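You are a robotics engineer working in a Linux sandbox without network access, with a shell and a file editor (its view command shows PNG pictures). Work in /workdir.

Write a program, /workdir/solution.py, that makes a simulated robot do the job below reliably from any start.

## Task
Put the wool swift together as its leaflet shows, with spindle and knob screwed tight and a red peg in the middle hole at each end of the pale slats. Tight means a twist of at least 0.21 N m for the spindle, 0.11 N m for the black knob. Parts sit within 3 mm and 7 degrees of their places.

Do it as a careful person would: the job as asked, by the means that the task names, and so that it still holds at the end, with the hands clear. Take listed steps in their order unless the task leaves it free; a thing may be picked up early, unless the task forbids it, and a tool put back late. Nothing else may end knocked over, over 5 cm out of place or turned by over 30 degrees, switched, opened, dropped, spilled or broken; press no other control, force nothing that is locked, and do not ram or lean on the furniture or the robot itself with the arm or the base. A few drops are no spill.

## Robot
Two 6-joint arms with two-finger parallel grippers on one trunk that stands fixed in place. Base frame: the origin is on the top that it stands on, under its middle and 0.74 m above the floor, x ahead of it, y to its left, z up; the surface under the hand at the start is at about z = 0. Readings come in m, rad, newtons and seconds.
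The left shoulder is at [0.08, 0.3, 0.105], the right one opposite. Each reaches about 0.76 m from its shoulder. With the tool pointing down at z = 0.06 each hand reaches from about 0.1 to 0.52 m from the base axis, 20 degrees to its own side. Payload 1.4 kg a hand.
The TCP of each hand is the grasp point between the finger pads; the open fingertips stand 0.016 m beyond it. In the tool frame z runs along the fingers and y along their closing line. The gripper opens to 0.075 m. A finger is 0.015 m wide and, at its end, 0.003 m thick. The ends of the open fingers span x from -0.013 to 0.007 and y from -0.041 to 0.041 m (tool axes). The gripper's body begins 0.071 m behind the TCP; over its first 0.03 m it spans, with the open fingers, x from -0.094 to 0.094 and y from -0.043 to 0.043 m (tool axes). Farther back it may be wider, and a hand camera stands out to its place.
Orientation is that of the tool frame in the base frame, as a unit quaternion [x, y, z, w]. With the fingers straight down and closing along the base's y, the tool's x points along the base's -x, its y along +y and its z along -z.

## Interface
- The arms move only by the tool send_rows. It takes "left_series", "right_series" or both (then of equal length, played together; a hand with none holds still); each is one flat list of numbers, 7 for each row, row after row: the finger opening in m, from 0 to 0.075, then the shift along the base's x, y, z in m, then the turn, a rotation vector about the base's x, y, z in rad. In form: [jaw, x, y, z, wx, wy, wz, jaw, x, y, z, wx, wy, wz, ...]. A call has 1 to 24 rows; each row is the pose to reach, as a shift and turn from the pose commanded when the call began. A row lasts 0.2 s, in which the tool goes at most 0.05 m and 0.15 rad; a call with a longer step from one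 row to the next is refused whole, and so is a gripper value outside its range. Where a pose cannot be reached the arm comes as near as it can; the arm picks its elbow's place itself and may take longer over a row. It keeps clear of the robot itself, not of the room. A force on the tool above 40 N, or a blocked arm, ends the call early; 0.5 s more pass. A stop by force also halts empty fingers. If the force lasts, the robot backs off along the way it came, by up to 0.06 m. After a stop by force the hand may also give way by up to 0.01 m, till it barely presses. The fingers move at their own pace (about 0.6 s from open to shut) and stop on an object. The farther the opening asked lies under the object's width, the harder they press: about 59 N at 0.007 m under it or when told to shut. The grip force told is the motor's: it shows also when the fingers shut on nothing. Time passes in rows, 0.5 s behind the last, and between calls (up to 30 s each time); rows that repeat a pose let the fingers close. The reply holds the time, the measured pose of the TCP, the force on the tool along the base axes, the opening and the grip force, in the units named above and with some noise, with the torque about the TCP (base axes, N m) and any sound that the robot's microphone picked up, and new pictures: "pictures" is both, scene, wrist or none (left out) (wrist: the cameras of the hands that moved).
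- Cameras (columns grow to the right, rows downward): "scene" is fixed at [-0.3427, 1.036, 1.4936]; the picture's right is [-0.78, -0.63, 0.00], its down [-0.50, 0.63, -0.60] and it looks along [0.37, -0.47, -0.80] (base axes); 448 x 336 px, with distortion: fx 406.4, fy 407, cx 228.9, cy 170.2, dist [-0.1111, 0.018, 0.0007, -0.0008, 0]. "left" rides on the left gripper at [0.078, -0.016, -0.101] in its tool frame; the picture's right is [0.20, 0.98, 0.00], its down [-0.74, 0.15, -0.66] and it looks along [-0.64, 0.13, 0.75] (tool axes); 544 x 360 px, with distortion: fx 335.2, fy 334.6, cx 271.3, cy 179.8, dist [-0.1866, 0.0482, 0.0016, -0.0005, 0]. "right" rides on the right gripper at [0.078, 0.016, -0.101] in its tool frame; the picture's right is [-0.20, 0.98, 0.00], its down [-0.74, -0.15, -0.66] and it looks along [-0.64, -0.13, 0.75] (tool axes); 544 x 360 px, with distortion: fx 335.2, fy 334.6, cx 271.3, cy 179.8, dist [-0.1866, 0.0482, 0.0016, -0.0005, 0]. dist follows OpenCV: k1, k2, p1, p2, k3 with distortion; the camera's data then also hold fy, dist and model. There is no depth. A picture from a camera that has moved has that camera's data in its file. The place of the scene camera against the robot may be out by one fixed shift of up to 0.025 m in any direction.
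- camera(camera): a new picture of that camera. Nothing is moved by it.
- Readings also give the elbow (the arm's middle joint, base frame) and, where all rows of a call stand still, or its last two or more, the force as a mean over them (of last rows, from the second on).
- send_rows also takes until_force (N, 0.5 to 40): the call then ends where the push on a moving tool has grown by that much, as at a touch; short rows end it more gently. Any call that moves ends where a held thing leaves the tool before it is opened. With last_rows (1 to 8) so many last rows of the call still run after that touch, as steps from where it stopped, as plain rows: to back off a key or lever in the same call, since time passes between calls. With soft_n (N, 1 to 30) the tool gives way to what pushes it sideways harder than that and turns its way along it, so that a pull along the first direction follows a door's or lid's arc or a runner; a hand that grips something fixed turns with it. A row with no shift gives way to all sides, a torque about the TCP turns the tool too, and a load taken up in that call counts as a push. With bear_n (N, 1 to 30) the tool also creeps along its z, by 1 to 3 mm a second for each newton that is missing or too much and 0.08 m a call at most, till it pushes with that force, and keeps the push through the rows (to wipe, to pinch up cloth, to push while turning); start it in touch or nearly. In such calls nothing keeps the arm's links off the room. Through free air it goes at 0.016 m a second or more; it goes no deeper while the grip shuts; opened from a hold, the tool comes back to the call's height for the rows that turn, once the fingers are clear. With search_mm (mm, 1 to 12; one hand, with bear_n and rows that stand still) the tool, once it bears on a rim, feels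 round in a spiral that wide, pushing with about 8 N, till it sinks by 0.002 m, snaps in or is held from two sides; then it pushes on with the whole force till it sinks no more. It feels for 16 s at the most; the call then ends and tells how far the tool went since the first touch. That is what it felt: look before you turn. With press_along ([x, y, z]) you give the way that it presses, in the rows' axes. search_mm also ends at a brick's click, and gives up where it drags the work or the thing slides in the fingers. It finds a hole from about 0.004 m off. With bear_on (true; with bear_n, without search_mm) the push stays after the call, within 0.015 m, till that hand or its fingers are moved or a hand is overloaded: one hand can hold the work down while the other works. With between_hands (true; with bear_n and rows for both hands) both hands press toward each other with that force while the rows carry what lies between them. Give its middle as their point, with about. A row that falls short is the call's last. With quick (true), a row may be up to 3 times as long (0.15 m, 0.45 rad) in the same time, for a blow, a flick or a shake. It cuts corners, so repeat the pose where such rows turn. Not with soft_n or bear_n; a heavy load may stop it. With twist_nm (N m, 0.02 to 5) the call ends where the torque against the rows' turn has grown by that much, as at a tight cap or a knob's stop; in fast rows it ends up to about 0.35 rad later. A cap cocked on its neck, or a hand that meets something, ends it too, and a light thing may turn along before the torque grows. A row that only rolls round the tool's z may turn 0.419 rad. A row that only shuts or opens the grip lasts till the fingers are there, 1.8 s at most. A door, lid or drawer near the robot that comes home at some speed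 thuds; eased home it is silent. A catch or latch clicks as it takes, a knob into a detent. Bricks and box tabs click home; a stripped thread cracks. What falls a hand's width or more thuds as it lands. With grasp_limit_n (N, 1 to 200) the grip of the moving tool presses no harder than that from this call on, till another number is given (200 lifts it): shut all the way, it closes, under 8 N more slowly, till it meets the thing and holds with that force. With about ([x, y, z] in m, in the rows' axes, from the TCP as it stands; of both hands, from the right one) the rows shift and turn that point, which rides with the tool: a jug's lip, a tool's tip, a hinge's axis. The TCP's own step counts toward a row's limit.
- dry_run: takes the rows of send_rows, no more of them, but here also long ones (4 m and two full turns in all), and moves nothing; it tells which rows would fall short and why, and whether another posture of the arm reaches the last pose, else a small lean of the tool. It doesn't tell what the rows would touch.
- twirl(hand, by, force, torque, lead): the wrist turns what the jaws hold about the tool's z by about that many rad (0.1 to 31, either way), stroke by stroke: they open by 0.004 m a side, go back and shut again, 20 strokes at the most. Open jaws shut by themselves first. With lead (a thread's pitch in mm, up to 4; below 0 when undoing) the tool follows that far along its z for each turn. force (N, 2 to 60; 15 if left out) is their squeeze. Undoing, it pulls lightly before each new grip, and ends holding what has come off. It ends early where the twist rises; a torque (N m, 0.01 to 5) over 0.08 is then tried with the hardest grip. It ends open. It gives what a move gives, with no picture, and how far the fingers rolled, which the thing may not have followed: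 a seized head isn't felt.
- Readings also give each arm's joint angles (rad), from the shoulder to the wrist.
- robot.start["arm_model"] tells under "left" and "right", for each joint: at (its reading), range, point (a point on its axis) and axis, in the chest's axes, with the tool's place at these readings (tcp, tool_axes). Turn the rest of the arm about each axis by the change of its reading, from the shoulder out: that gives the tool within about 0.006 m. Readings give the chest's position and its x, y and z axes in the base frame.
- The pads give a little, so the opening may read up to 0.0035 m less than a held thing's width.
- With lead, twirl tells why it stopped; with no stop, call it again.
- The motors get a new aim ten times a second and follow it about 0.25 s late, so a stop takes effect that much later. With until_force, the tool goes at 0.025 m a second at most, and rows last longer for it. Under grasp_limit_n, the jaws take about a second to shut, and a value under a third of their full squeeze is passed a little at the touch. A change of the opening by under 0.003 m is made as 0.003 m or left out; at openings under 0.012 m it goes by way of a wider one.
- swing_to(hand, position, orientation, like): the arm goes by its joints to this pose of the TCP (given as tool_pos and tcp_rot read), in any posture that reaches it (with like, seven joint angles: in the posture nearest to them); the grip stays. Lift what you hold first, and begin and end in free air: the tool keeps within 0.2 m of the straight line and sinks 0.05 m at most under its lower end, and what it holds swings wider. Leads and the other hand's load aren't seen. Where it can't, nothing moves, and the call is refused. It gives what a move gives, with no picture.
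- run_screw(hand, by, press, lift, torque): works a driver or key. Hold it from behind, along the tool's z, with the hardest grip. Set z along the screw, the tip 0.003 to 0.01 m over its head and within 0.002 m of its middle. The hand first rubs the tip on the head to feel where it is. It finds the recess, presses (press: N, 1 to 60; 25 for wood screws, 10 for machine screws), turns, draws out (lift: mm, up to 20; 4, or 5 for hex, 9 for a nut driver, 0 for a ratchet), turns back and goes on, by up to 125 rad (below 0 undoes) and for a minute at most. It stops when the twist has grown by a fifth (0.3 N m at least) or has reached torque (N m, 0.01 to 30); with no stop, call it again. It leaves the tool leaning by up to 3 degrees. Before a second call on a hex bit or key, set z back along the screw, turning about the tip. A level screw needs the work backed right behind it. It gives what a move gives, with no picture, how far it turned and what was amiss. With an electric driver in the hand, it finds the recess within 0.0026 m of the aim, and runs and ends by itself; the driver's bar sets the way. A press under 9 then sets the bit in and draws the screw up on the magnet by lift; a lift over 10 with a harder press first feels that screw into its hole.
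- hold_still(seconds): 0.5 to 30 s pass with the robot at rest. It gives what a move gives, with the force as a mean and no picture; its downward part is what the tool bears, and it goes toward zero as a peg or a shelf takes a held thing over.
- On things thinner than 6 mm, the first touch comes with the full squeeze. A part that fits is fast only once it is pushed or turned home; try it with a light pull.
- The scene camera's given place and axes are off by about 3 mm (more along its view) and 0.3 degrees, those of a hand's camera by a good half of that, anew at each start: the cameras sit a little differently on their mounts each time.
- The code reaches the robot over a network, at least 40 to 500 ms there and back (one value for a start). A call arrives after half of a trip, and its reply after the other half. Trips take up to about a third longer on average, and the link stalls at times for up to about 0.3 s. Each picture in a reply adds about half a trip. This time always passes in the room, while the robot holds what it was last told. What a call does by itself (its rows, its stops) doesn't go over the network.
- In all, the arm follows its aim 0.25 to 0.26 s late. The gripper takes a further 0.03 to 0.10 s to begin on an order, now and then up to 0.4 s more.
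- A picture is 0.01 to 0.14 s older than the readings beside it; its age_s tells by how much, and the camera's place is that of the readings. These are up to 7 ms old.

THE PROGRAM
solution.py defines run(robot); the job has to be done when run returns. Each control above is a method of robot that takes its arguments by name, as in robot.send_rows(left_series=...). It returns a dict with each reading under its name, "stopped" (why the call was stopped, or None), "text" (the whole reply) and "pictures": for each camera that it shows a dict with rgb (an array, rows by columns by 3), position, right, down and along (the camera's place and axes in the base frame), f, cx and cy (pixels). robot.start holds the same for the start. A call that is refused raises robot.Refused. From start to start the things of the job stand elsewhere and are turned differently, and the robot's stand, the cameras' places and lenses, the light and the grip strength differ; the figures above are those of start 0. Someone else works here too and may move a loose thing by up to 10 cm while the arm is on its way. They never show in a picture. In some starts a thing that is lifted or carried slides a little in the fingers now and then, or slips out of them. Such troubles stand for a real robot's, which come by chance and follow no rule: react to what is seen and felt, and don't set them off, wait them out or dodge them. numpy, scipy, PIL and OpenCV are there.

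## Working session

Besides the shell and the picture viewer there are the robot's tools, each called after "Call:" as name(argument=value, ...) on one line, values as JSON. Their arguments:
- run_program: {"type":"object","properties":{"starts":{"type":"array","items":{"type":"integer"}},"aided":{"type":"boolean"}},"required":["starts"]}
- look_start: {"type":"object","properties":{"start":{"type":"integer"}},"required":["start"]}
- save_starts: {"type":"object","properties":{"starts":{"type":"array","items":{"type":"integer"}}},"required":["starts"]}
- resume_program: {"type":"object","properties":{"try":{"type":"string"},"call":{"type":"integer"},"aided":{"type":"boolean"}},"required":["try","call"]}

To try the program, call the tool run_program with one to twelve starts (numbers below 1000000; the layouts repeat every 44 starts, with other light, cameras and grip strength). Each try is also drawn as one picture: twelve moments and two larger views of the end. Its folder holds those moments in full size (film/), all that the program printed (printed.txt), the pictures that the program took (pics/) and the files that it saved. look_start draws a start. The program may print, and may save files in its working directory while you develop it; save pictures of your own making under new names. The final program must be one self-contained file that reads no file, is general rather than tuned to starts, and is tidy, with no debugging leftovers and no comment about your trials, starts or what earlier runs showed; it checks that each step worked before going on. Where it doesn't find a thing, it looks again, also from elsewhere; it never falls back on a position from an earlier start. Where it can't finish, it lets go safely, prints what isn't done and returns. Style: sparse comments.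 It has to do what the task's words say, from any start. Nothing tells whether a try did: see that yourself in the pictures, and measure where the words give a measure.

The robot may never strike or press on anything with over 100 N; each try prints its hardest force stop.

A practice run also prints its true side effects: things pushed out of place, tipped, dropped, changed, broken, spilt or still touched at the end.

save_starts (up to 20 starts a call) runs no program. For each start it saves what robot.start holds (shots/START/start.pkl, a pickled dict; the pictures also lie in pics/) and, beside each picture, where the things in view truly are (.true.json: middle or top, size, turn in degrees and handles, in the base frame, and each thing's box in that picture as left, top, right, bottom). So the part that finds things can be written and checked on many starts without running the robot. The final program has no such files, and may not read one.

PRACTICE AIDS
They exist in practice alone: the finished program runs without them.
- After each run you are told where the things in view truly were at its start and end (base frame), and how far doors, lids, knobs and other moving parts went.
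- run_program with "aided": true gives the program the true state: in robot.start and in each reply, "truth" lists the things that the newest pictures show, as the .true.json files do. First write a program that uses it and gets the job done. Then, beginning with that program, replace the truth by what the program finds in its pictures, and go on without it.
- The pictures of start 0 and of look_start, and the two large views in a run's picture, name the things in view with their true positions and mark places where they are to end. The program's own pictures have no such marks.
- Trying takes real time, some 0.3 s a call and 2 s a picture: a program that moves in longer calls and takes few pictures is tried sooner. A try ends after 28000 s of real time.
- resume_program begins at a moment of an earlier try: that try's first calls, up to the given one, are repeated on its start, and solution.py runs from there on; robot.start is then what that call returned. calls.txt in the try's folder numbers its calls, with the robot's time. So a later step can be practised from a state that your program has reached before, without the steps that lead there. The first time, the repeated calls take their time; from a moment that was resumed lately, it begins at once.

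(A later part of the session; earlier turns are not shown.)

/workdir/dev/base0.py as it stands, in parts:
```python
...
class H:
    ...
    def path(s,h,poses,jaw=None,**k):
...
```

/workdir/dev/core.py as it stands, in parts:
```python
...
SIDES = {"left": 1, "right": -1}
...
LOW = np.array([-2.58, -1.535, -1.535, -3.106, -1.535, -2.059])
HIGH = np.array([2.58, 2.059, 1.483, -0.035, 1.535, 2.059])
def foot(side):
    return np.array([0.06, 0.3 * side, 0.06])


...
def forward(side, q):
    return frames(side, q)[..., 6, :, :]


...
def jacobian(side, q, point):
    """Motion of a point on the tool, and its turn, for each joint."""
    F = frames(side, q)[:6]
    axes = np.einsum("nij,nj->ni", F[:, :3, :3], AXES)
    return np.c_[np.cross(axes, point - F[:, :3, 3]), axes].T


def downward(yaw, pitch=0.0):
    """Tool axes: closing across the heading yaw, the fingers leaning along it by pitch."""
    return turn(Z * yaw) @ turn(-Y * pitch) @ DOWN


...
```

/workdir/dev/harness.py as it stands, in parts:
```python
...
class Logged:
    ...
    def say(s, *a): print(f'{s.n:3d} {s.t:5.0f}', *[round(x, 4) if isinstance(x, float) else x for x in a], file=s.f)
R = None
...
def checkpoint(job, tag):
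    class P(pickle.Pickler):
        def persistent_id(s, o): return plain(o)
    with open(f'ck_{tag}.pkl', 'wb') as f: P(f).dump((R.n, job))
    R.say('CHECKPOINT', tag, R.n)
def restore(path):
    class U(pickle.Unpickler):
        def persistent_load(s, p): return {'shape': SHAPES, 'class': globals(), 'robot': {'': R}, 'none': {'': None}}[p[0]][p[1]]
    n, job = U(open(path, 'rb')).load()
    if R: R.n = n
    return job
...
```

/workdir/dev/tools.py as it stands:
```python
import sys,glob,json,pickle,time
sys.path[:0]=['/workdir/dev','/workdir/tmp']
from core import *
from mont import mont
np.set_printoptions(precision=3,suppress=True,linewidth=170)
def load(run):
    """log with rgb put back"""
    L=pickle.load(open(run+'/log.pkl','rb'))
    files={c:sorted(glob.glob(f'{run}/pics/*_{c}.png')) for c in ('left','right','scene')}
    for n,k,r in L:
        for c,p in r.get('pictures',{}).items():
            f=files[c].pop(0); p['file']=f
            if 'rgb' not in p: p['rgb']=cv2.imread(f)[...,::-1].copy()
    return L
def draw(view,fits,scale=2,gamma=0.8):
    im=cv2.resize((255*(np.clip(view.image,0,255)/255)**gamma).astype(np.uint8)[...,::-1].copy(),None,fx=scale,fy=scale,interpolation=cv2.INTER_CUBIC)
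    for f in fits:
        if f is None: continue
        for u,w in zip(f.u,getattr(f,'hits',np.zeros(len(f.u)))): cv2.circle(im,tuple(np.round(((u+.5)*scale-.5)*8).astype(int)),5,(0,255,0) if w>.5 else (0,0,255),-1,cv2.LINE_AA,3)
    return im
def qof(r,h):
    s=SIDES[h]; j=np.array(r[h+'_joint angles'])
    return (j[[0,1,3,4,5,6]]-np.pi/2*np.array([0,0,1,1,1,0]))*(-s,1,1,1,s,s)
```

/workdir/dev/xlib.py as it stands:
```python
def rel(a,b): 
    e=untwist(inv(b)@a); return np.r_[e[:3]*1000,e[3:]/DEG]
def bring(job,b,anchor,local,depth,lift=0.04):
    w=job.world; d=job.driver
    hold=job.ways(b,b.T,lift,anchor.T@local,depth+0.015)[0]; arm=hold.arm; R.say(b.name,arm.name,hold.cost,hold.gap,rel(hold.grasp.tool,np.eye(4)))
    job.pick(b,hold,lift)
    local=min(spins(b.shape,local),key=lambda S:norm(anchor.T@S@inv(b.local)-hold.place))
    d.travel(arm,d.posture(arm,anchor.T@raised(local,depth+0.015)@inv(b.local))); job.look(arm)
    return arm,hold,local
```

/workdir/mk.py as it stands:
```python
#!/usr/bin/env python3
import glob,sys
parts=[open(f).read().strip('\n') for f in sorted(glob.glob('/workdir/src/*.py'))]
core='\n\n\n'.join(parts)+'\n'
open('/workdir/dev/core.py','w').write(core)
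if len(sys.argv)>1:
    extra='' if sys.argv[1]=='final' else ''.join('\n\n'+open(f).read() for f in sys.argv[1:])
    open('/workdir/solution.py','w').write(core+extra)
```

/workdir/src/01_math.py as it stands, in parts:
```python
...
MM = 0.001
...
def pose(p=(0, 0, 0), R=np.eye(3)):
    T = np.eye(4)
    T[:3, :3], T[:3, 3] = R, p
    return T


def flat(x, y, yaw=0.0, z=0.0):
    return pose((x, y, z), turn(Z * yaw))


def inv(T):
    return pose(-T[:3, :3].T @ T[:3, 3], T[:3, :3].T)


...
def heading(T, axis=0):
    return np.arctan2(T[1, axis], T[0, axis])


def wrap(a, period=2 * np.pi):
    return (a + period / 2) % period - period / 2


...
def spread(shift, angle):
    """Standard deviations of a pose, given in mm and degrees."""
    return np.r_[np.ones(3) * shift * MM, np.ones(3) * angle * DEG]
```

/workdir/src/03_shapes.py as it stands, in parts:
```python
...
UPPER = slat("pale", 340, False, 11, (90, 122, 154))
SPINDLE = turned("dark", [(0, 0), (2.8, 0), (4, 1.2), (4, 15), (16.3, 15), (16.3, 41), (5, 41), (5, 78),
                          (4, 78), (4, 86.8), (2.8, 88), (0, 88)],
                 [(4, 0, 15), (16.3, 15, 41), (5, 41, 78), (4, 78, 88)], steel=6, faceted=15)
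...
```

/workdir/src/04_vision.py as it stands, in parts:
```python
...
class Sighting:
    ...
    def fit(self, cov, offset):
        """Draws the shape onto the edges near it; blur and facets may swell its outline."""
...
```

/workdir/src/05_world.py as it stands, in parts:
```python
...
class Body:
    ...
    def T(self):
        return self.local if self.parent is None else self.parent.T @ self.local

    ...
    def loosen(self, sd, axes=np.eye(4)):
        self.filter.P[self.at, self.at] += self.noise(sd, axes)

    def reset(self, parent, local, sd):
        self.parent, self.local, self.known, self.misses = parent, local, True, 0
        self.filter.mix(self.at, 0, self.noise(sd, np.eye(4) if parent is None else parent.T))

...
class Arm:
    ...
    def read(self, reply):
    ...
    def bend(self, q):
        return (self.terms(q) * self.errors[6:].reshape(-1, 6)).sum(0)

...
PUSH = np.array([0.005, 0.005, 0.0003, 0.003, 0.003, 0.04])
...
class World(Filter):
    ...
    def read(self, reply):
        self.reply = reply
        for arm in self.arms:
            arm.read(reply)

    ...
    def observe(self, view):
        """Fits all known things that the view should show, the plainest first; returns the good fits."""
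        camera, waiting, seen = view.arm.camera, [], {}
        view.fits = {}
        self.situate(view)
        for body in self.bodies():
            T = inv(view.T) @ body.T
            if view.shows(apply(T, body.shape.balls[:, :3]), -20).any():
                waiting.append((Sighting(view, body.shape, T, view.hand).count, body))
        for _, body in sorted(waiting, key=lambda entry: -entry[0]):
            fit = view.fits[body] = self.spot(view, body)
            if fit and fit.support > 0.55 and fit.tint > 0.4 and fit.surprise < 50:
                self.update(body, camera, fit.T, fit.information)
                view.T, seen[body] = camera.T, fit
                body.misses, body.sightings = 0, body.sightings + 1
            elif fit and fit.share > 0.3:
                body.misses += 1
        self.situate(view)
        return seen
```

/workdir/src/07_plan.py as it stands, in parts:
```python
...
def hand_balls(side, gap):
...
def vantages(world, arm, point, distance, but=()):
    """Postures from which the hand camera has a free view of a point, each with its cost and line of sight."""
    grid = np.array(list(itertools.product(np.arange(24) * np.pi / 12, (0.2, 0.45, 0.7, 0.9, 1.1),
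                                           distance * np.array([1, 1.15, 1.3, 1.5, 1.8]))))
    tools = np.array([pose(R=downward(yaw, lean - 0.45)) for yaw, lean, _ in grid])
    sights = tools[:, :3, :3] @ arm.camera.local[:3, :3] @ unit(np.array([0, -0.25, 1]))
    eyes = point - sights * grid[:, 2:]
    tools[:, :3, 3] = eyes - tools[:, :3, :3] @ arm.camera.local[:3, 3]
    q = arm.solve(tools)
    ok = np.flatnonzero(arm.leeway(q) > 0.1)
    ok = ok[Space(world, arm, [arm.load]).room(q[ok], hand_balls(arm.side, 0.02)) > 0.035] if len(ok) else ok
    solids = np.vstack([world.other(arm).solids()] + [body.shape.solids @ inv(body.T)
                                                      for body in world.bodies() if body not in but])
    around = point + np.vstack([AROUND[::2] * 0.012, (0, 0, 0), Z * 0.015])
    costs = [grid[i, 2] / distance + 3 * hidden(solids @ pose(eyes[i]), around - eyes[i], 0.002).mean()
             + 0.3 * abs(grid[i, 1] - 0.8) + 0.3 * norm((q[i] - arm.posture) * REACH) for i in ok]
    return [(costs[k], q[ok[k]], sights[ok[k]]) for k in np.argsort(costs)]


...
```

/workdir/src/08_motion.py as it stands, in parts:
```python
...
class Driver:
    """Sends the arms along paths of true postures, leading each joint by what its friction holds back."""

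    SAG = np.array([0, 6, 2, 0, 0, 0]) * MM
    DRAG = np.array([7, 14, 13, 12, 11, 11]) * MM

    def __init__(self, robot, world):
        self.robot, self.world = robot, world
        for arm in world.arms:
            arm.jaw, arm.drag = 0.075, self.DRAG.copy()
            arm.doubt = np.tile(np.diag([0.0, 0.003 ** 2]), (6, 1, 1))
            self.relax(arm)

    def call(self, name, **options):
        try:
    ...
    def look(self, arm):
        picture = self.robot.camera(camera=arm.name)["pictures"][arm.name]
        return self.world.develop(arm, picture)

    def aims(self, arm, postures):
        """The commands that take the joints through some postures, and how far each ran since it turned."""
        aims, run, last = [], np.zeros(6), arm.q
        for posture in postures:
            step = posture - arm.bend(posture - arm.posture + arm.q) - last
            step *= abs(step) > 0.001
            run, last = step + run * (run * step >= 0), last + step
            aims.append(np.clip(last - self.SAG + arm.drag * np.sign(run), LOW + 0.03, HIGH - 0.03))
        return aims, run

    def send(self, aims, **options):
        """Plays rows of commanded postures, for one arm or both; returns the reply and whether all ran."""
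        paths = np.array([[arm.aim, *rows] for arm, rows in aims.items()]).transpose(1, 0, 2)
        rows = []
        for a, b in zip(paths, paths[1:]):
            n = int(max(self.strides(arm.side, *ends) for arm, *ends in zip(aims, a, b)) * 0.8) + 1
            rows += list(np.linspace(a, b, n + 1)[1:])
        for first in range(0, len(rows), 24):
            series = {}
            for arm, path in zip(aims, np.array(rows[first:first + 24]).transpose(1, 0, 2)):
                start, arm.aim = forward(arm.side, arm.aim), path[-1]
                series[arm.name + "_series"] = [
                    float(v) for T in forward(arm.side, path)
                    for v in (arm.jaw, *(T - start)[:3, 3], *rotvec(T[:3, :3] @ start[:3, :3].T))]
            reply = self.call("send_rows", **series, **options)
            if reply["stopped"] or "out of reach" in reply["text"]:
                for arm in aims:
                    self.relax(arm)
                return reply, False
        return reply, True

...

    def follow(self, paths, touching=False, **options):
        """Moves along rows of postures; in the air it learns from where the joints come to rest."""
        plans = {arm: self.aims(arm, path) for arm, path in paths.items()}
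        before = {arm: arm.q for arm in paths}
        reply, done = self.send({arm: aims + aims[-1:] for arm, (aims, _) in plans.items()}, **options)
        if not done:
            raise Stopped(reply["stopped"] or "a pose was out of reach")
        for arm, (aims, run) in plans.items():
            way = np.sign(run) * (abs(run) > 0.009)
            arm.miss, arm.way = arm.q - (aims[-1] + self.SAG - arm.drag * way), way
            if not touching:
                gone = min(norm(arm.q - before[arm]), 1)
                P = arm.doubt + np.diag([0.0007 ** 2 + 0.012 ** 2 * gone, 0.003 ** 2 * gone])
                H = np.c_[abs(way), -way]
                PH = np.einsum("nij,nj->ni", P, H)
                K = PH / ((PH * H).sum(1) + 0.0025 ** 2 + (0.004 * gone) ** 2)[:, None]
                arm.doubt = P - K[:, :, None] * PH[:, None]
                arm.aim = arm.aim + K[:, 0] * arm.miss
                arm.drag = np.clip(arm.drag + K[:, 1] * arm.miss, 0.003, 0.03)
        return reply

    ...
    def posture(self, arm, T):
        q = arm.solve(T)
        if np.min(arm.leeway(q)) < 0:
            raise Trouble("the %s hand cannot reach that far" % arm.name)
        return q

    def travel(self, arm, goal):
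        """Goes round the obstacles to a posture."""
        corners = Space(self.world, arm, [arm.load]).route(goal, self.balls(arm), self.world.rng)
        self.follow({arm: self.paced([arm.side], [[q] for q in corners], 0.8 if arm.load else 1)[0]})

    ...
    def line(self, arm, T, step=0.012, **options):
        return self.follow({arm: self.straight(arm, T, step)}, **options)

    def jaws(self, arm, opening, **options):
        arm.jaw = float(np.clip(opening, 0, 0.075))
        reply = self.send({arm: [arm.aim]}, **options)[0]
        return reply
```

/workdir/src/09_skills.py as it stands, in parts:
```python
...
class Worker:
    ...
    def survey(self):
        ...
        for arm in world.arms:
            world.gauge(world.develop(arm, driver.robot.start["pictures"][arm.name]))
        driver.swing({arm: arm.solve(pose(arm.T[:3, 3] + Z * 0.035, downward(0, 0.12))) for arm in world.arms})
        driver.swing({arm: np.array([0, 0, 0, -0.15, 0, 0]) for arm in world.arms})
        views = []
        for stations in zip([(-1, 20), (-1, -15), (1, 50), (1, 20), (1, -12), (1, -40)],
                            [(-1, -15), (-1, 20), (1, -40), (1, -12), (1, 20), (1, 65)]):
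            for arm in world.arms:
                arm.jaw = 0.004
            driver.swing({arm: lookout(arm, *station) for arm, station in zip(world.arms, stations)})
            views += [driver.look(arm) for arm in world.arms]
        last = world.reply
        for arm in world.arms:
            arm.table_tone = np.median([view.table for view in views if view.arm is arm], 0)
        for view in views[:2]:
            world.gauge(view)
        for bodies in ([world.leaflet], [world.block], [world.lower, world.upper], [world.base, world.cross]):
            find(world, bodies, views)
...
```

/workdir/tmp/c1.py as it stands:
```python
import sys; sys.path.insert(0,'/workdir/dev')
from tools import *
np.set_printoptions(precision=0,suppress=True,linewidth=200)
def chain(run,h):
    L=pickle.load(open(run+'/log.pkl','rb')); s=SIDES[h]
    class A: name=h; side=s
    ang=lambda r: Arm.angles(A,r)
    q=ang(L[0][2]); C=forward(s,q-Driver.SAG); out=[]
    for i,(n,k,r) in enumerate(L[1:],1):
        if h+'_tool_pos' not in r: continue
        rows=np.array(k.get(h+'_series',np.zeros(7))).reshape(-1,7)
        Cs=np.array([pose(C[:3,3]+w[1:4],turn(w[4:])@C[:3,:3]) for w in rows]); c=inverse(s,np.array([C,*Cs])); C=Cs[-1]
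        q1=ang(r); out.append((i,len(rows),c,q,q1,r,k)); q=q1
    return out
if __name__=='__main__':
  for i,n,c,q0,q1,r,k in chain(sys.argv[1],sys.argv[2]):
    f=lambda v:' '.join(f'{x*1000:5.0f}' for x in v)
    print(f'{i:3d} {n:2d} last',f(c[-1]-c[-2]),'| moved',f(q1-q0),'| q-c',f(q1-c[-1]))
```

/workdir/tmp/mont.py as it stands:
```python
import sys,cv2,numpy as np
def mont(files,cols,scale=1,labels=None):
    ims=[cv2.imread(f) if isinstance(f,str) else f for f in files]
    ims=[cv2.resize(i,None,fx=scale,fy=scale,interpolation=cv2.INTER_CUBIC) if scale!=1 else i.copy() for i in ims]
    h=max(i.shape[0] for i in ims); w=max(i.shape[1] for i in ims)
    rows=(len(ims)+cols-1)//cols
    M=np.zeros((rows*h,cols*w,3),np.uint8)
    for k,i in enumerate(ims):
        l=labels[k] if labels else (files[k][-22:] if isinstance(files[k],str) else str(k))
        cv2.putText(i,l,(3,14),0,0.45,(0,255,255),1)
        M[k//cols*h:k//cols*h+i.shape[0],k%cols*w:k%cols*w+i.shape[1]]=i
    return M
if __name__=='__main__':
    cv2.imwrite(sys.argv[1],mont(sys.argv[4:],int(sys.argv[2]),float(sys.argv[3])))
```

Call:
resume_program(try="017_start3", call=78)

```text
start 3: the program ran to its end; ended at 286 s after 31 calls; force stops 0; side effects: swift foot is still touched; picture: runs/018_start3/film.png
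truly, at the start (base frame, m): threaded base slat middle [0.387, 0.028, 0.009], turned 30.0 degrees; dark cross slat middle [0.335, 0.175, 0.009], turned 177.0 degrees; pale swift slat middle [0.381, 0.313, 0.009], turned 178.0 degrees; pale swift slat middle [0.283, 0.413, 0.009], turned -167.0 degrees; red peg middle [0.411, -0.261, 0.065], turned 90.0 degrees; red peg middle [0.468, -0.262, 0.065], turned 88.0 degrees; red peg middle [0.409, -0.321, 0.065], turned 88.0 degrees; red peg middle [0.466, -0.322, 0.065], turned 88.0 degrees; bearing disc middle [0.352, -0.452, 0.005], turned -68.0 degrees; bearing disc middle [0.498, -0.13, 0.005], turned 100.0 degrees; spindle middle [0.297, -0.28, 0.016], turned -179.0 degrees; black knob middle [0.216, -0.306, 0.014], turned 119.0 degrees; peg block middle [0.409, -0.291, 0.013], turned -92.0 degrees; wool swift leaflet middle [0.643, -0.016, 0.133], turned -88.0 degrees; turned column middle [0.463, -0.62, 0.04], turned 90.0 degrees
truly, at the end (base frame, m): threaded base slat middle [0.227, -0.007, 0.009], turned -5.0 degrees; dark cross slat middle [0.226, -0.007, 0.009], turned 86.0 degrees; pale swift slat middle [0.381, 0.313, 0.009], turned 178.0 degrees; pale swift slat middle [0.283, 0.413, 0.009], turned -167.0 degrees; red peg middle [0.411, -0.261, 0.065], turned 90.0 degrees; red peg middle [0.468, -0.262, 0.065], turned 88.0 degrees; red peg middle [0.409, -0.321, 0.065], turned 88.0 degrees; red peg middle [0.466, -0.322, 0.065], turned 88.0 degrees; bearing disc middle [0.352, -0.452, 0.005], turned -68.0 degrees; bearing disc middle [0.498, -0.13, 0.005], turned 100.0 degrees; spindle middle [0.227, -0.007, 0.05], turned 21.0 degrees; black knob middle [0.216, -0.306, 0.014], turned 119.0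 degrees; peg block middle [0.409, -0.291, 0.013], turned -92.0 degrees; wool swift leaflet middle [0.643, -0.016, 0.133], turned -88.0 degrees
```

```bash
cd /workdir && ./dbg 0 '' 400
```

```text
/workdir/runs/018_start3
 80 152 watch left 1.3237 [-0.37 -0.82 -0.44] 0.2635
 82 153 v1 l spi:65,0.74,0.8,4
 82 153 seen left [-0.13 0.37 11.52] [0.52 0.59 0.33]
 83 153 v2 r bas:109,0.68,0.5,1
 83 153 seen right [-0.21 0.77 11.53] [0.38 0.25 0.16]
 83 153 align 0 0.77 [-0.4 0.09 -0.03] 8 [-0. 9.69 0. -7.54 0. -2.95]
 84 157 entry [ 0.71 0.09 10.62] [-1.1 -1.7 -0.2]
 85 158 sink [1.51 0.09 7.1 ] [-1.1 0.2 1.8]
 86 160 sink [ 1.28 -0.61 0.93] [ 0.3 -0.3 1.3]
 87 160 v3 l Mspi:59,0.89,1.0,1 kno:60,0.73,1.0,0
 87 160 seen left [ 0.89 0.76 -0.49] [1.45 1.24 0.7 ]
 88 160 v4 r !bas:88,0.61,0.2,11 !cro:136,0.82,0.0,4 !spi:88,0.87,0.2,3 !dis:62,0.92,0.4,0
 88 160 seen right [ 0.96 1.18 -0.32] [1.3 0.84 0.58]
 88 160 CHECKPOINT sp_in 88
 91 166 v5 r !bas:88,0.98,0.1,2 !spi:104,0.96,0.3,9 !low:97,1.00,0.4,1 !cro:46,0.95,0.1,1
 91 166 placed [ 3.22 3.32 2.49 2.08 -2.07 -0.74]
 92 166 v6 l bas:286,0.95,0.9,19 spi:64,0.67,0.9,3 kno:61,0.71,1.0,0
 92 166 placed [ 3.21 2.71 0.69 1.66 -2.07 -0.6 ]
 92 166 CHECKPOINT sp_stood 92
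 97 182 v7 r spi:144,0.58,0.9,2
 99 186 v8 r spi:147,0.55,0.9,2
100 188 [-1.22 -1.93 -1.21 0.76 -0.3 -0.18] [ 1. 0.48 -0.04 -0.43 0.01 0.04]
102 196 watch left 1.5916 [-0.14 -0.89 -0.44] 0.341
103 196 v9 l blo:142,0.75,0.6,2 !spi:73,0.42,0.9,0
103 196 before [ 2.27 1.68 -0.21 2.81 -2.1 -0.57]
103 196 CHECKPOINT twirl 103
104 233 < twirl None fingers rolled: 3.002 | strokes: 3
104 233 [ 0.92 0.44 0.07 -0.46 -0.02 -0.86] 0.0748 [ 4.44 4.63 6.07 2.97 0.14 55.83]
105 233 v10 r !spi:139,0.54,0.9,4
106 233 after [ 2.26 1.67 -0.19 2.73 -2.06 -0.4 ] [233.91 -1.57 -0.23 -0.47 -0.11 -0.56]
107 284 < twirl None fingers rolled: 6.004 | strokes: 5
107 284 [ 0.9 0.35 0.19 -0.49 -0.02 -1.4 ] 0.0482 [ 6.92 7.13 6.78 3.45 -0.14 87.93]
108 284 v12 r cro:199,0.88,0.7,31 Mbas:104,0.91,0.9,0 spi:140,0.73,1.0,5
109 284 v13 l blo:182,0.70,0.8,0
109 284 after [ 0.51 -0.34 -3.84 0.98 0.52 0. ] [225.65 -7.12 -0.36 -0.42 -0.29 -5.51]
109 284 real 157 cpu 5
```

```bash
cd /workdir && ./vw 018 2 1.3 1 8 9 12
```

```text
(no output)
```

View /workdir/tmp/a.png

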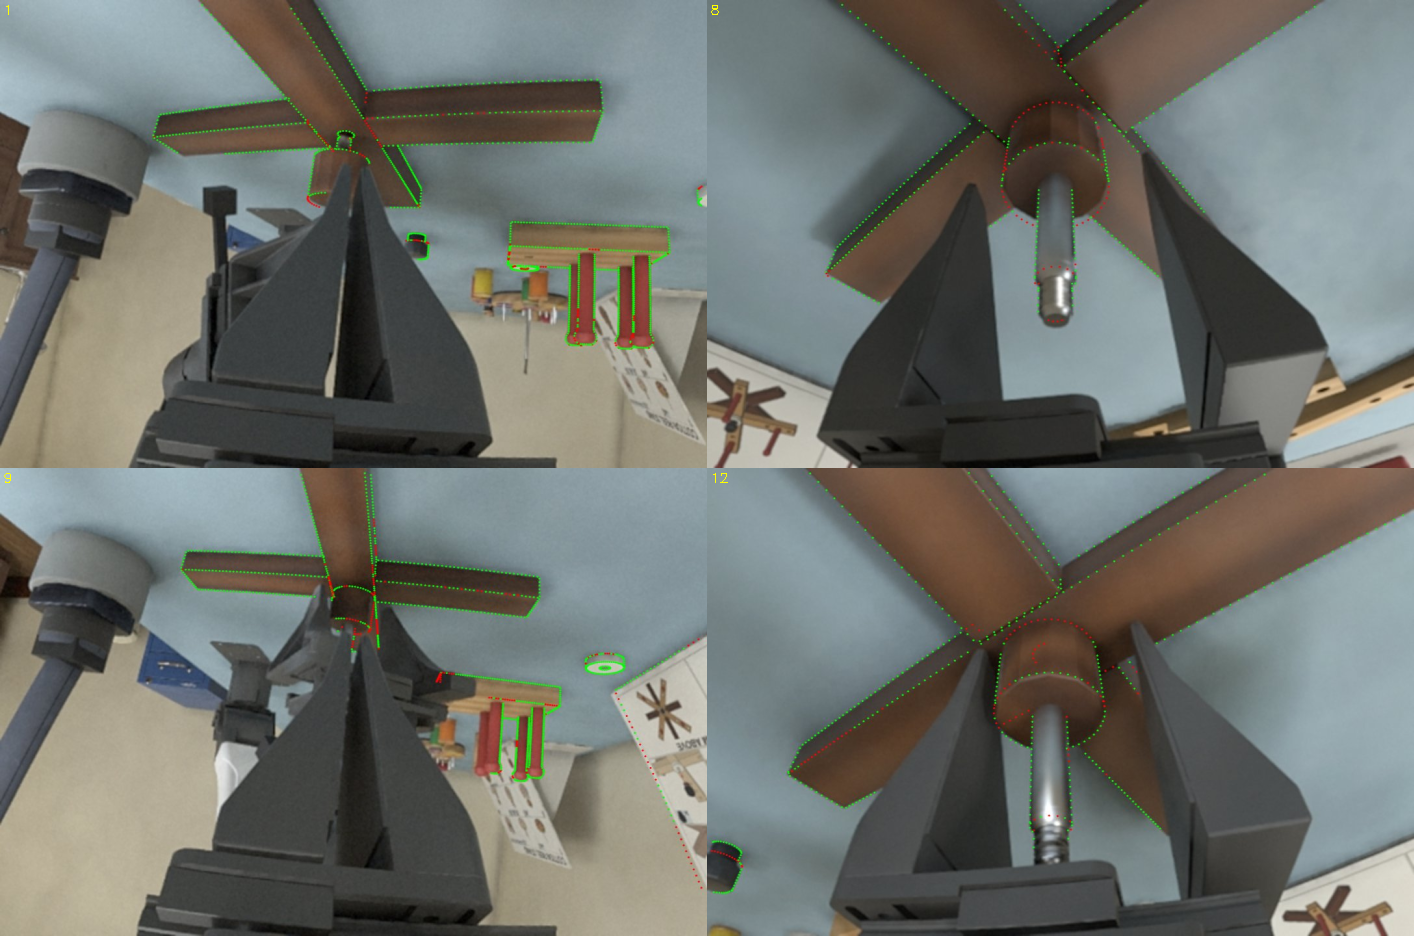

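```bash
cd /workdir && ls runs/017_start3/pics runs/018_start3/pics | tr '\n' ' ' | cut -c1-900; python - <<'E'
import cv2,glob,sys,numpy as np; sys.path.insert(0,'tmp')
from mont import mont
def c(run,i,x,y,w,h,s):
    im=cv2.imread(sorted(glob.glob(f'runs/{run}_start3/pics/*_right.png'))[i])[y:y+h,x:x+w]
    return cv2.resize((255*(im/255)**0.7).astype(np.uint8),None,fx=s,fy=s,interpolation=cv2.INTER_CUBIC)
n=len(glob.glob('runs/017_start3/pics/*_right.png')); print(n)
cv2.imwrite('tmp/a.png',mont([c('017',1,195,0,130,220,4),c('017',2,195,0,130,220,4),c('017',4,195,0,130,220,4)],3))
E
```

```text
runs/017_start3/pics: 065_left.json 065_left.png 067_left.json 067_left.png 075_left.json 075_left.png 082_left.json 082_left.png 088_right.json 088_right.png 091_right.json 091_right.png 098_right.json 098_right.png 102_right.json 102_right.png 104_right.json 104_right.png 115_right.json 115_right.png 117_right.json 117_right.png 128_right.json 128_right.png 130_right.json 130_right.png 138_right.json 138_right.png 141_right.json 141_right.png 143_right.json 143_right.png 152_right.json 152_right.png  runs/018_start3/pics: 103_right.json 103_right.png 108_left.json 108_left.png 109_right.json 109_right.png 114_left.json 114_left.png 115_right.json 115_right.png 119_right.json 119_right.png 120_left.json 120_left.png 126_right.json 126_right.png 129_right.json 129_right.png 134_left.json 134_left.png 137_right.json 137_right.png 138_left.json 138_left.png 141_right.json 141_right.png 142
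13
```

View /workdir/tmp/a.png

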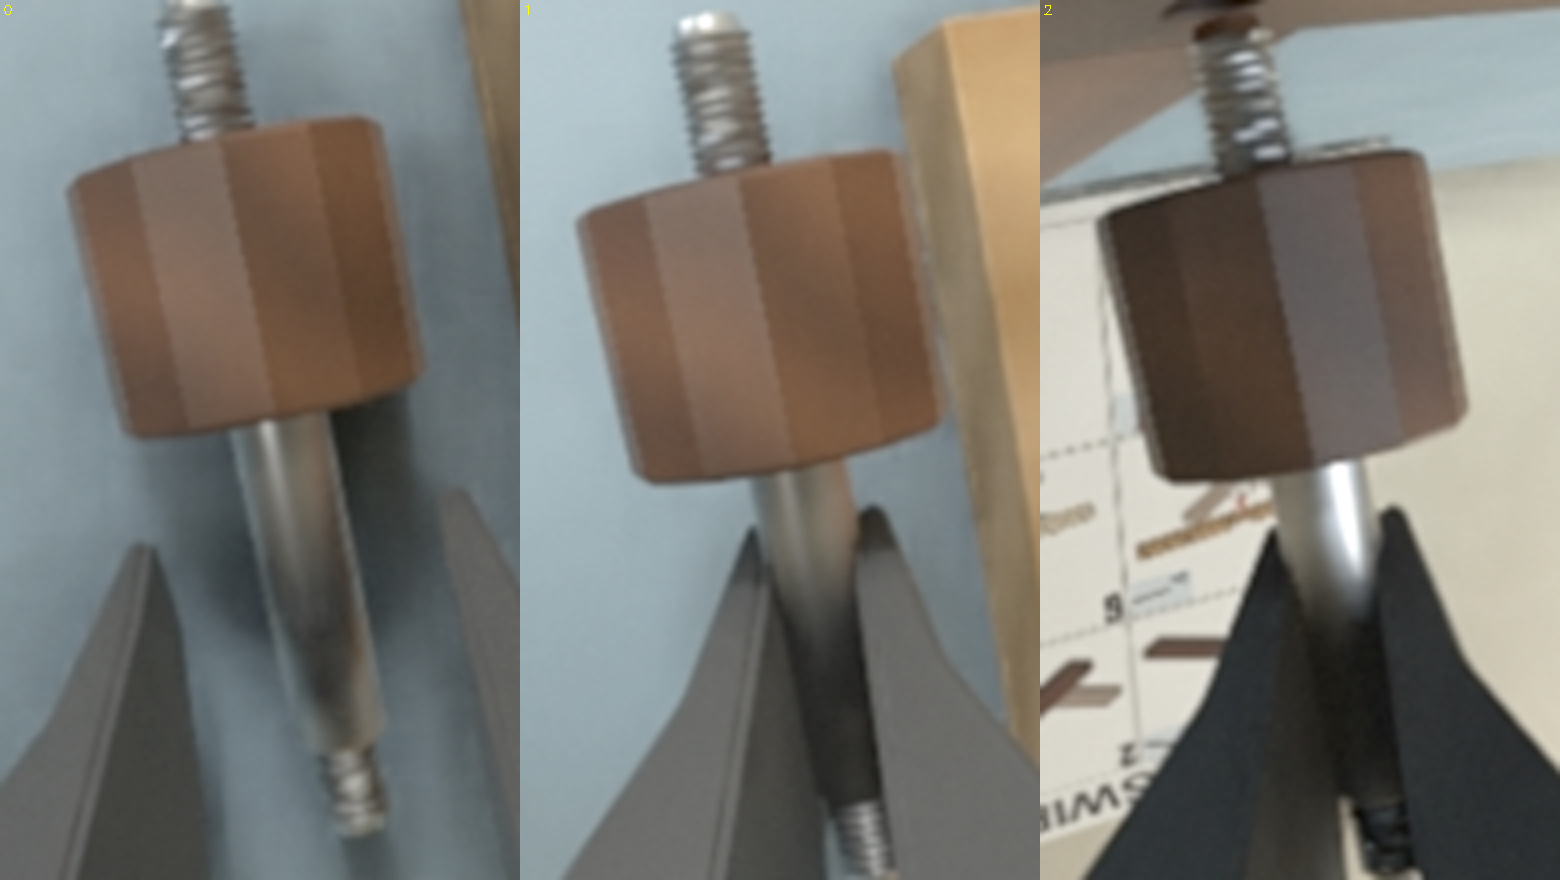

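```bash
cd /workdir/tmp && cat > k1.py <<'E'
from c1 import *
for run,h,lo,hi in (('../runs/011_start3','right',24,43),('../runs/013_start3','left',29,112)):
    C=[c for c in chain(run,h) if lo<=c[0]<=hi and (run[8:11]=='011' or c[0]>28)]
    E=np.array([c[4]-c[2][-1] for c in C]); tau=np.array([jacobian(SIDES[h],c[4],np.array(c[5][h+'_tool_pos'])).T@np.r_[c[5][h+'_wrist_force'],c[5][h+'_wrist_torque']] for c in C])
    print(run,[f'{np.polyfit(E[:,j],tau[:,j],1)[0]:.0f} r{np.corrcoef(E[:,j],tau[:,j])[0,1]:.2f} sd{tau[:,j].std():.2f}' for j in range(6)])
    if '011' in run:
        for c,e,t in zip(C,E,tau): print(c[0],e*1000,t*100)
E
python k1.py
```

```text
../runs/011_start3 ['19 r0.52 sd0.21', '46 r0.65 sd1.38', '53 r0.92 sd1.10', '0 r0.01 sd0.51', '2 r0.21 sd0.11', '3 r0.48 sd0.06']
24 [ -2.  -9.   7.  16.  20. -19.] [  6.  88. 153. 110.   8.  -1.]
26 [  9. -13. -14.  19. -12. -15.] [ 16. -81. -48.   5.   6. -10.]
28 [  9. -13. -16.  15. -14. -14.] [ -7. -72. -54.  -7.  -2.  -4.]
29 [  9. -12. -17.  12.  -8. -12.] [   7. -165.  -36.   48.   -3.   -1.]
30 [  6.  33.  21. -12.  -7. -11.] [ 11. 153.  97.   0.   1.  -2.]
32 [ -4.  44. -20.  22.   9.   7.] [ -22.   -1. -109.  -92.  -11.    0.]
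34 [ -3.   4. -18.  34.  -6.   8.] [19.  4.  1.  7.  3.  1.]
35 [  6.  -4. -11.  22.  15.   8.] [ 22. -51. -56.  13.  26. -10.]
36 [-2. -9. 16.  2. 14.  5.] [-10.  42. 173. 121.  -0.   9.]
37 [  7. -13. -22.  37.  13. -14.] [   9. -194.  -99.   53.   21.   -0.]
38 [ -2. -20. -34.  56.  -6.   6.] [ -37. -285. -155.   67.   -0.    2.]
40 [  6. -18. -37.  58.  -6. -16.] [  22. -304. -189.   20.   23.  -13.]
41 [  1. -17. -33.  52. -10.  -6.] [ -43. -257. -153.   47.    2.    4.]
43 [ -8.  24.  22. -24.  11.  15.] [-19.  32.  68.  33.  -9.   6.]
../runs/013_start3 ['33 r0.39 sd0.24', '19 r0.59 sd0.48', '37 r0.64 sd0.48', '4 r0.12 sd0.31', '1 r0.06 sd0.10', '3 r0.47 sd0.05']
```

```bash
cd /workdir && python - <<'E'
p='src/08_motion.py'; s=open(p).read()
s=s.replace('''    DRAG = np.array([7, 14, 13, 12, 11, 11]) * MM
''','''    DRAG = np.array([7, 14, 13, 12, 11, 11]) * MM
    STIFFNESS = np.array([80, 80, 80, 10, 10, 10])
''')
s=s.replace("def aims(self, arm, postures):","def aims(self, arm, postures, push=0.0):")
s=s.replace('''            aims.append(np.clip(last - self.SAG + arm.drag * np.sign(run), LOW + 0.03, HIGH - 0.03))''','''            bearing = push and push * jacobian(arm.side, last, forward(arm.side, last)[:3, 3])[2] / self.STIFFNESS
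            aims.append(np.clip(last - self.SAG + arm.drag * np.sign(run) - bearing, LOW + 0.03, HIGH - 0.03))''')
s=s.replace("def follow(self, paths, touching=False, **options):","def follow(self, paths, touching=False, push=0.0, **options):").replace("self.aims(arm, path) for","self.aims(arm, path, push) for")
s=s.replace("zip(aims, a, b)) * 0.8) + 1","zip(aims, a, b)) * pace) + 1").replace("        rows = []\n        for a, b in zip(paths","        rows, pace = [], 0.3 if options.get(\"quick\") else 0.8\n        for a, b in zip(paths")
open(p,'w').write(s)
p='src/09_skills.py'; s=open(p).read()
s=s.replace('''                arm.jaw = 0.004
                self.driver.travel(arm, posture)''','''                arm.jaw = 0.075
                self.driver.travel(arm, posture)''')
open(p,'w').write(s)
p='src/07_plan.py'; s=open(p).read()
s=s.replace("hand_balls(arm.side, 0.02)) > 0.035","hand_balls(arm.side, 0.075)) > 0.03")
open(p,'w').write(s)
p='src/03_shapes.py'; s=open(p).read()
s=s.replace('''(4, 15), (16.3, 15), (16.3, 41), (5, 41), (5, 78),
                          (4, 78), (4, 86.8)''','''(4, 15), (15.3, 15), (16.3, 16), (16.3, 40), (15.3, 41),
                          (5, 41), (5, 77), (4, 78), (4, 86.8)''')
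open(p,'w').write(s)
p='src/05_world.py'; s=open(p).read()
s=s.replace("if fit and fit.support > 0.55 and fit.tint > 0.4 and fit.surprise < 50:","if fit and fit.support > 0.55 and (fit.tint > 0.4 or fit.support > 0.8) and fit.surprise < 50:")
open(p,'w').write(s)
E
cat > dev/x2.py <<'E'
def main(robot):
    job=restore('/workdir/runs/018_start3/ck_twirl.pkl'); w=job.world; d=job.driver; arm=w.arms[1]; b=w.spindle
    b.reset(w.base,flat(0,0,0,0.008),spread(0.4,2))
    az=np.arctan2(*(b.T[:3,3]-foot(arm.side))[1::-1])
    G=lambda yaw:w.base.T@pose((0,0,b.local[2,3]+0.041),downward(az+yaw-heading(w.base.T)))
    tq=lambda:np.array(w.reply['right_wrist_torque'])
    yaw=0
    for n in range(13):
        d.follow({arm:d.posture(arm,np.array([G(y) for y in np.linspace(yaw,1.55,12)[1:]]))},quick=True)
        b.loosen(np.r_[spread(0.1,0.5)[:2],0.0005,0.005,0.005,0]); w.base.loosen(PUSH/3); job.look(arm)
        e=rel(arm.T,G(1.55))
        if norm(e[:3])>2: d.line(arm,G(1.55))
        R.say(n,'start',e,rel(arm.T,G(1.55))[:3],'sp',rel(b.local,np.eye(4))[:5],'base',rel(w.base.T,np.eye(4))[[0,1,5]])
        d.jaws(arm,0); T0=arm.T; A=w.base.T@pose(b.local[:3,3]); gap=arm.gap
        path=np.array([A@flat(0,0,-a,-a*0.0002)@inv(A)@T0 for a in np.linspace(0,3.1,23)[1:]])
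        try: d.follow({arm:d.posture(arm,path)},touching=True,push=4,twist_nm=0.2); stop=None
        except Stopped as s: stop=s
        got=-wrap(heading(arm.T)-heading(T0)+1.5)+1.5
        R.say('   turned',got,gap,arm.gap,rel(arm.T,path[-1])[:5],arm.force,tq(),stop)
        if stop: break
        b.local=b.local@pose(-Z*got*0.0002); d.jaws(arm,0.06); yaw=-1.55
    checkpoint(job,'seated')
    w.base.loosen(PUSH/2); job.look(w.arms[0]); R.say('base',rel(w.base.T,np.eye(4))[[0,1,5]],'sp',rel(b.local,np.eye(4))[:5])
    T0=arm.T; A=w.base.T@pose(b.local[:3,3])
    for a in np.arange(0,0.3,0.025):
        c=d.posture(arm,A@flat(0,0,-a)@inv(A)@T0); c=c-arm.bend(arm.q)-d.SAG-15*jacobian(arm.side,c,T0[:3,3])[2]/d.STIFFNESS
        d.send({arm:[c,c]}); R.say(a,'turned',heading(T0)-heading(arm.T),'lag6',(arm.q-c)[5],arm.force,tq())
    w.base.loosen(PUSH); job.look(w.arms[0]); R.say('base',rel(w.base.T,np.eye(4))[[0,1,5]])
E
./mk.py dev/harness.py dev/xlib.py dev/x2.py
```

```text
(no output)
```

Call:
resume_program(try="018_start3", call=103)

```text
start 3: the program ran to its end; ended at 199 s after 1 calls; force stops 0; side effects: none; picture: runs/019_start3/film.png
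truly, at the start (base frame, m): threaded base slat middle [0.387, 0.028, 0.009], turned 30.0 degrees; dark cross slat middle [0.335, 0.175, 0.009], turned 177.0 degrees; pale swift slat middle [0.381, 0.313, 0.009], turned 178.0 degrees; pale swift slat middle [0.283, 0.413, 0.009], turned -167.0 degrees; red peg middle [0.411, -0.261, 0.065], turned 90.0 degrees; red peg middle [0.468, -0.262, 0.065], turned 88.0 degrees; red peg middle [0.409, -0.321, 0.065], turned 88.0 degrees; red peg middle [0.466, -0.322, 0.065], turned 88.0 degrees; bearing disc middle [0.352, -0.452, 0.005], turned -68.0 degrees; bearing disc middle [0.498, -0.13, 0.005], turned 100.0 degrees; spindle middle [0.297, -0.28, 0.016], turned -179.0 degrees; black knob middle [0.216, -0.306, 0.014], turned 119.0 degrees; peg block middle [0.409, -0.291, 0.013], turned -92.0 degrees; wool swift leaflet middle [0.643, -0.016, 0.133], turned -88.0 degrees; turned column middle [0.463, -0.62, 0.04], turned 90.0 degrees
truly, at the end (base frame, m): threaded base slat middle [0.236, 0.0, 0.009], turned 0.0 degrees; dark cross slat middle [0.236, 0.0, 0.009], turned 90.0 degrees; pale swift slat middle [0.381, 0.313, 0.009], turned 178.0 degrees; pale swift slat middle [0.283, 0.413, 0.009], turned -167.0 degrees; red peg middle [0.411, -0.261, 0.065], turned 90.0 degrees; red peg middle [0.468, -0.262, 0.065], turned 88.0 degrees; red peg middle [0.409, -0.321, 0.065], turned 88.0 degrees; red peg middle [0.466, -0.322, 0.065], turned 88.0 degrees; bearing disc middle [0.352, -0.452, 0.005], turned -68.0 degrees; bearing disc middle [0.498, -0.13, 0.005], turned 100.0 degrees; spindle middle [0.236, 0.0, 0.052], turned -157.0 degrees; peg block middle [0.409, -0.291, 0.013], turned -92.0 degrees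; wool swift leaflet middle [0.643, -0.016, 0.133], turned -88.0 degrees
<run_path>.Stopped: a pose was out of reach
```

```bash
cd /workdir && ./dbg 0 '' 400
```

```text
/workdir/runs/019_start3
104 198 < send_rows None right hand out of reach, approached as far as the arm can: row 3 (row 3: the arm would meet the other arm; short by 0.001 m and 0.175 rad)
104 198 run:1575 | main:1602 | follow:1238 <run_path>.Stopped: a pose was out of reach
104 198 real 3 cpu 0
```

```bash
cd /workdir && sed -i 's/^    yaw=0$/    yaw=0; job.park(w.arms[0])/; s/job.look(w.arms\[0\])/job.look(arm)/' dev/x2.py && ./mk.py dev/harness.py dev/xlib.py dev/x2.py
```

```text
(no output)
```

Call:
resume_program(try="018_start3", call=103)

```text
start 3: the program ran to its end; ended at 361 s after 67 calls; force stops 0; side effects: swift spindle is still touched; picture: runs/020_start3/film.png
truly, at the start (base frame, m): threaded base slat middle [0.387, 0.028, 0.009], turned 30.0 degrees; dark cross slat middle [0.335, 0.175, 0.009], turned 177.0 degrees; pale swift slat middle [0.381, 0.313, 0.009], turned 178.0 degrees; pale swift slat middle [0.283, 0.413, 0.009], turned -167.0 degrees; red peg middle [0.411, -0.261, 0.065], turned 90.0 degrees; red peg middle [0.468, -0.262, 0.065], turned 88.0 degrees; red peg middle [0.409, -0.321, 0.065], turned 88.0 degrees; red peg middle [0.466, -0.322, 0.065], turned 88.0 degrees; bearing disc middle [0.352, -0.452, 0.005], turned -68.0 degrees; bearing disc middle [0.498, -0.13, 0.005], turned 100.0 degrees; spindle middle [0.297, -0.28, 0.016], turned -179.0 degrees; black knob middle [0.216, -0.306, 0.014], turned 119.0 degrees; peg block middle [0.409, -0.291, 0.013], turned -92.0 degrees; wool swift leaflet middle [0.643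, -0.016, 0.133], turned -88.0 degrees; turned column middle [0.463, -0.62, 0.04], turned 90.0 degrees
truly, at the end (base frame, m): threaded base slat middle [0.248, 0.008, 0.009], turned -64.0 degrees; dark cross slat middle [0.248, 0.008, 0.009], turned 27.0 degrees; pale swift slat middle [0.381, 0.313, 0.009], turned 178.0 degrees; pale swift slat middle [0.283, 0.413, 0.009], turned -167.0 degrees; red peg middle [0.411, -0.261, 0.065], turned 90.0 degrees; red peg middle [0.468, -0.262, 0.065], turned 88.0 degrees; red peg middle [0.409, -0.321, 0.065], turned 88.0 degrees; red peg middle [0.466, -0.322, 0.065], turned 88.0 degrees; bearing disc middle [0.352, -0.452, 0.005], turned -68.0 degrees; bearing disc middle [0.498, -0.13, 0.005], turned 100.0 degrees; spindle middle [0.248, 0.008, 0.047], turned 122.0 degrees; peg block middle [0.409, -0.291, 0.013], turned -92.0 degrees; wool swift leaflet middle [0.643, -0.016, 0.133], turned -88.0 degrees; red tape gun middle [0.347, 0.744, 0.029], turned 10.0 degrees
```

```bash
cd /workdir && ./dbg 0 '' 300
```

```text
/workdir/runs/020_start3
108 211 0 start [-5.04 1.28 7.75 -0.26 0.61 -0.18] [0.3 3.01 2.18] sp [ 0.04 -0.41 7.99 -0.87 -0.93] base [235.8 -1.57 -0.26]
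110 220 turned 3.0729 0.0306 0.0306 [ 1.32 -0.18 0.44 0.81 1.2 ] [0.2 2.3 4. ] [ 0.11 -0.37 0.1 ] None
113 224 v2 r !bas:102,0.44,0.3,6
114 227 1 start [ 2.9 -0.24 -0.49 0.48 0.71 0.35] [ 0.93 0.02 -1.53] sp [ 0.03 -0.5 7.3 -0.82 -1.01] base [235.23 -1.17 -1.61]
116 234 turned 3.0781 0.0304 0.0304 [-0.01 5.35 0.71 -0.14 0.36] [1. 3.3 4. ] [-0.04 -0.03 0.01] None
119 239 v3 r !bas:113,0.34,0.3,0
120 242 2 start [ 0.55 3.78 0.85 -0.13 -0.17 0.31] [ 2.33 -0.45 -4.88] sp [ 0.04 -0.53 6.52 -0.87 -1. ] base [237.74 2.41 -4.08]
122 250 turned 3.0791 0.0304 0.0304 [-0.46 1.44 0.56 -0.55 0.52] [2.2 2.5 4.1] [-0.09 -0.02 0.06] None
125 255 v4 r !bas:108,0.38,0.3,3 spi:114,0.74,0.7,1
125 255 3 start [ 0.16 1.56 0.53 -0.21 0.13 -0.19] [0.16 1.56 0.53] sp [ 0.04 -0.57 6.08 -0.79 -1.2 ] base [238.67 3.15 -4.38]
127 265 turned 3.0716 0.0304 0.0304 [-0.27 0.74 0.83 0.29 0.15] [0.3 2.8 4.1] [ 0.15 -0.26 0.04] None
130 269 v5 r !bas:100,0.40,0.3,4
131 272 4 start [ 1.52 -1.16 1.12 -0.06 -0.37 0.24] [ 2.92 -0.19 -0.97] sp [ 0.09 -0.6 5.32 -0.71 -1.29] base [237.85 2.99 -4.69]
133 281 turned 3.0698 0.0306 0.0306 [-0.19 0.96 0.93 0.14 0.53] [0.9 2.2 4.2] [ 0.08 -0.36 0.07] None
136 285 v6 r !bas:106,0.38,0.3,3
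136 285 5 start [0.93 0.26 0.16 0.16 0.13 0.13] [0.93 0.26 0.16] sp [ 0.1 -0.63 4.9 -0.7 -1.42] base [238.21 2.98 -5.4 ]
139 297 turned 3.0696 0.0304 0.0304 [-0.04 1.76 0.96 -0.24 0.95] [-0.4 2.3 3. ] [ 0.1 -0.27 0.09] None
142 302 v7 r !bas:107,0.40,0.3,3 spi:113,0.70,0.8,0
143 304 6 start [ 3.02 -0.34 -0.24 0.18 0.18 0. ] [ 0.4 0.81 -0.22] sp [ 0.1 -0.68 4.32 -0.76 -1.41] base [238.64 2.99 -6.09]
145 312 turned 3.0741 0.0304 0.0304 [ 1.15 1.37 0.71 -0.15 1.05] [1.6 2.6 4.5] [ 0.11 -0.15 0.08] None
148 316 v8 r !bas:113,0.38,0.3,2 spi:113,0.75,0.8,0
148 316 7 start [ 1.28 0.98 0.06 -0.02 0.1 0.04] [1.28 0.98 0.06] sp [ 0.06 -0.72 3.74 -0.9 -1.4 ] base [238.85 3.44 -6.57]
151 329 turned 3.0706 0.0304 0.0306 [-0.03 3.14 0.92 -0.43 0.86] [1.5 1.8 3.2] [ 0.29 -0.28 0.11] None
154 334 v9 r !bas:110,0.37,0.2,2 spi:113,0.73,0.8,0
154 334 8 start [-1.39 0.99 0.78 -0.02 0.11 -0.24] [-1.39 0.99 0.78] sp [ 0.07 -0.74 3.15 -0.87 -1.44] base [240.16 3.92 -6.53]
156 343 < send_rows stopped in row 16 (right hand): the torque grew by the amount asked; the commanded pose is now the measured one stopped in row 16 (right hand): the torque grew by the amount asked; the commanded pose is now the measured one
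156 343 turned 1.9177 0.0304 0.0304 [-0.58 7.61 -0.41 -0.63 0.38] [-1.5 -1.5 0.3] [ 0.04 -0.2 -0.08] stopped in row 16 (right hand): the torque grew by the amount asked; the commanded pose is now the measured one
156 343 CHECKPOINT seated 156
157 343 v10 r !cro:189,0.04,0.4,4 !bas:143,0.05,0.4,0 !spi:93,0.46,0.9,5
157 343 base [240.38 3.94 -6.5 ] sp [ 0.1 -0.77 3.24 -0.88 -1.52]
158 345 0.0 turned -0.0123 lag6 0.0105 [-1.5 0.8 15.9] [ 0.01 -0.02 -0.12]
159 346 0.025 turned -0.0087 lag6 0.0314 [-1.2 0.5 15.5] [-0.01 -0.02 0.02]
160 348 0.05 turned -0.0064 lag6 0.051 [ 0. 1.6 15.7] [0.04 0.03 0.15]
161 349 0.075 turned -0.0003 lag6 0.0677 [ 0. 0.4 16. ] [0.18 0.12 0.31]
162 350 0.1 turned 0.0105 lag6 0.079 [ 0.9 1.1 16.2] [0.22 0.1 0.35]
163 352 0.125 turned 0.0263 lag6 0.0867 [ 1. 1.5 16.1] [0.27 0.09 0.36]
164 353 0.15 turned 0.0459 lag6 0.0905 [ 0.6 2. 16.7] [0.27 0.05 0.41]
165 354 0.175 turned 0.0693 lag6 0.0914 [ 0.8 2.6 15.9] [0.15 0.07 0.51]
166 356 0.2 turned 0.0907 lag6 0.0943 [ 0.9 3.3 16.9] [ 0.07 -0.05 0.51]
167 357 0.225 turned 0.1055 lag6 0.1023 [-0.4 1.5 15.3] [ 0.1 -0.02 0.59]
168 359 0.25 turned 0.1284 lag6 0.1035 [ 0.4 2.9 17.2] [0.13 0.11 0.59]
169 360 0.275 turned 0.1527 lag6 0.1037 [ 0.2 2.5 16. ] [0.15 0. 0.6 ]
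170 360 v11 r !cro:204,0.03,0.4,0 !bas:78,0.11,0.7,0 !spi:95,0.51,1.0,4
170 360 base [240.23 3.98 -6.52]
170 360 real 272 cpu 5
```

```bash
cd /workdir && cat > dev/x2.py <<'E'
def main(robot):
    job=restore('/workdir/runs/020_start3/ck_seated.pkl'); w=job.world; d=job.driver; arm=w.arms[1]; b=w.spindle
    tq=lambda:np.array(w.reply['right_wrist_torque'])
    T0=arm.T; A=pose(T0[:3,3])
    for a in list(np.arange(0,0.6,0.04))+list(np.arange(0.44,0.0,-0.04)):
        c=d.posture(arm,A@flat(0,0,-a)@inv(A)@T0); c=c-arm.bend(arm.q)-d.SAG-30*jacobian(arm.side,c,T0[:3,3])[2]/d.STIFFNESS
        d.send({arm:[c,c,c]}); R.say(a,'turned',heading(T0)-heading(arm.T),arm.force[2],tq()[2],arm.gap)
E
./mk.py dev/harness.py dev/xlib.py dev/x2.py
```

```text
(no output)
```

Call:
resume_program(try="020_start3", call=156)

```text
start 3: the program ran to its end; ended at 384 s after 26 calls; force stops 0; side effects: swift spindle is still touched; picture: runs/021_start3/film.png
truly, at the start (base frame, m): threaded base slat middle [0.387, 0.028, 0.009], turned 30.0 degrees; dark cross slat middle [0.335, 0.175, 0.009], turned 177.0 degrees; pale swift slat middle [0.381, 0.313, 0.009], turned 178.0 degrees; pale swift slat middle [0.283, 0.413, 0.009], turned -167.0 degrees; red peg middle [0.411, -0.261, 0.065], turned 90.0 degrees; red peg middle [0.468, -0.262, 0.065], turned 88.0 degrees; red peg middle [0.409, -0.321, 0.065], turned 88.0 degrees; red peg middle [0.466, -0.322, 0.065], turned 88.0 degrees; bearing disc middle [0.352, -0.452, 0.005], turned -68.0 degrees; bearing disc middle [0.498, -0.13, 0.005], turned 100.0 degrees; spindle middle [0.297, -0.28, 0.016], turned -179.0 degrees; black knob middle [0.216, -0.306, 0.014], turned 119.0 degrees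; peg block middle [0.409, -0.291, 0.013], turned -92.0 degrees; wool swift leaflet middle [0.643, -0.016, 0.133], turned -88.0 degrees; turned column middle [0.463, -0.62, 0.04], turned 90.0 degrees
truly, at the end (base frame, m): threaded base slat middle [0.248, 0.008, 0.009], turned -64.0 degrees; dark cross slat middle [0.248, 0.008, 0.009], turned 27.0 degrees; pale swift slat middle [0.381, 0.313, 0.009], turned 178.0 degrees; pale swift slat middle [0.283, 0.413, 0.009], turned -167.0 degrees; red peg middle [0.411, -0.261, 0.065], turned 90.0 degrees; red peg middle [0.468, -0.262, 0.065], turned 88.0 degrees; red peg middle [0.409, -0.321, 0.065], turned 88.0 degrees; red peg middle [0.466, -0.322, 0.065], turned 88.0 degrees; bearing disc middle [0.352, -0.452, 0.005], turned -68.0 degrees; bearing disc middle [0.498, -0.13, 0.005], turned 100.0 degrees; spindle middle [0.248, 0.008, 0.047], turned 135.0 degrees; peg block middle [0.409, -0.291, 0.013], turned -92.0 degrees; wool swift leaflet middle [0.643, -0.016, 0.133], turned -88.0 degrees; red tape gun middle [0.347, 0.744, 0.029], turned 10.0 degrees
```

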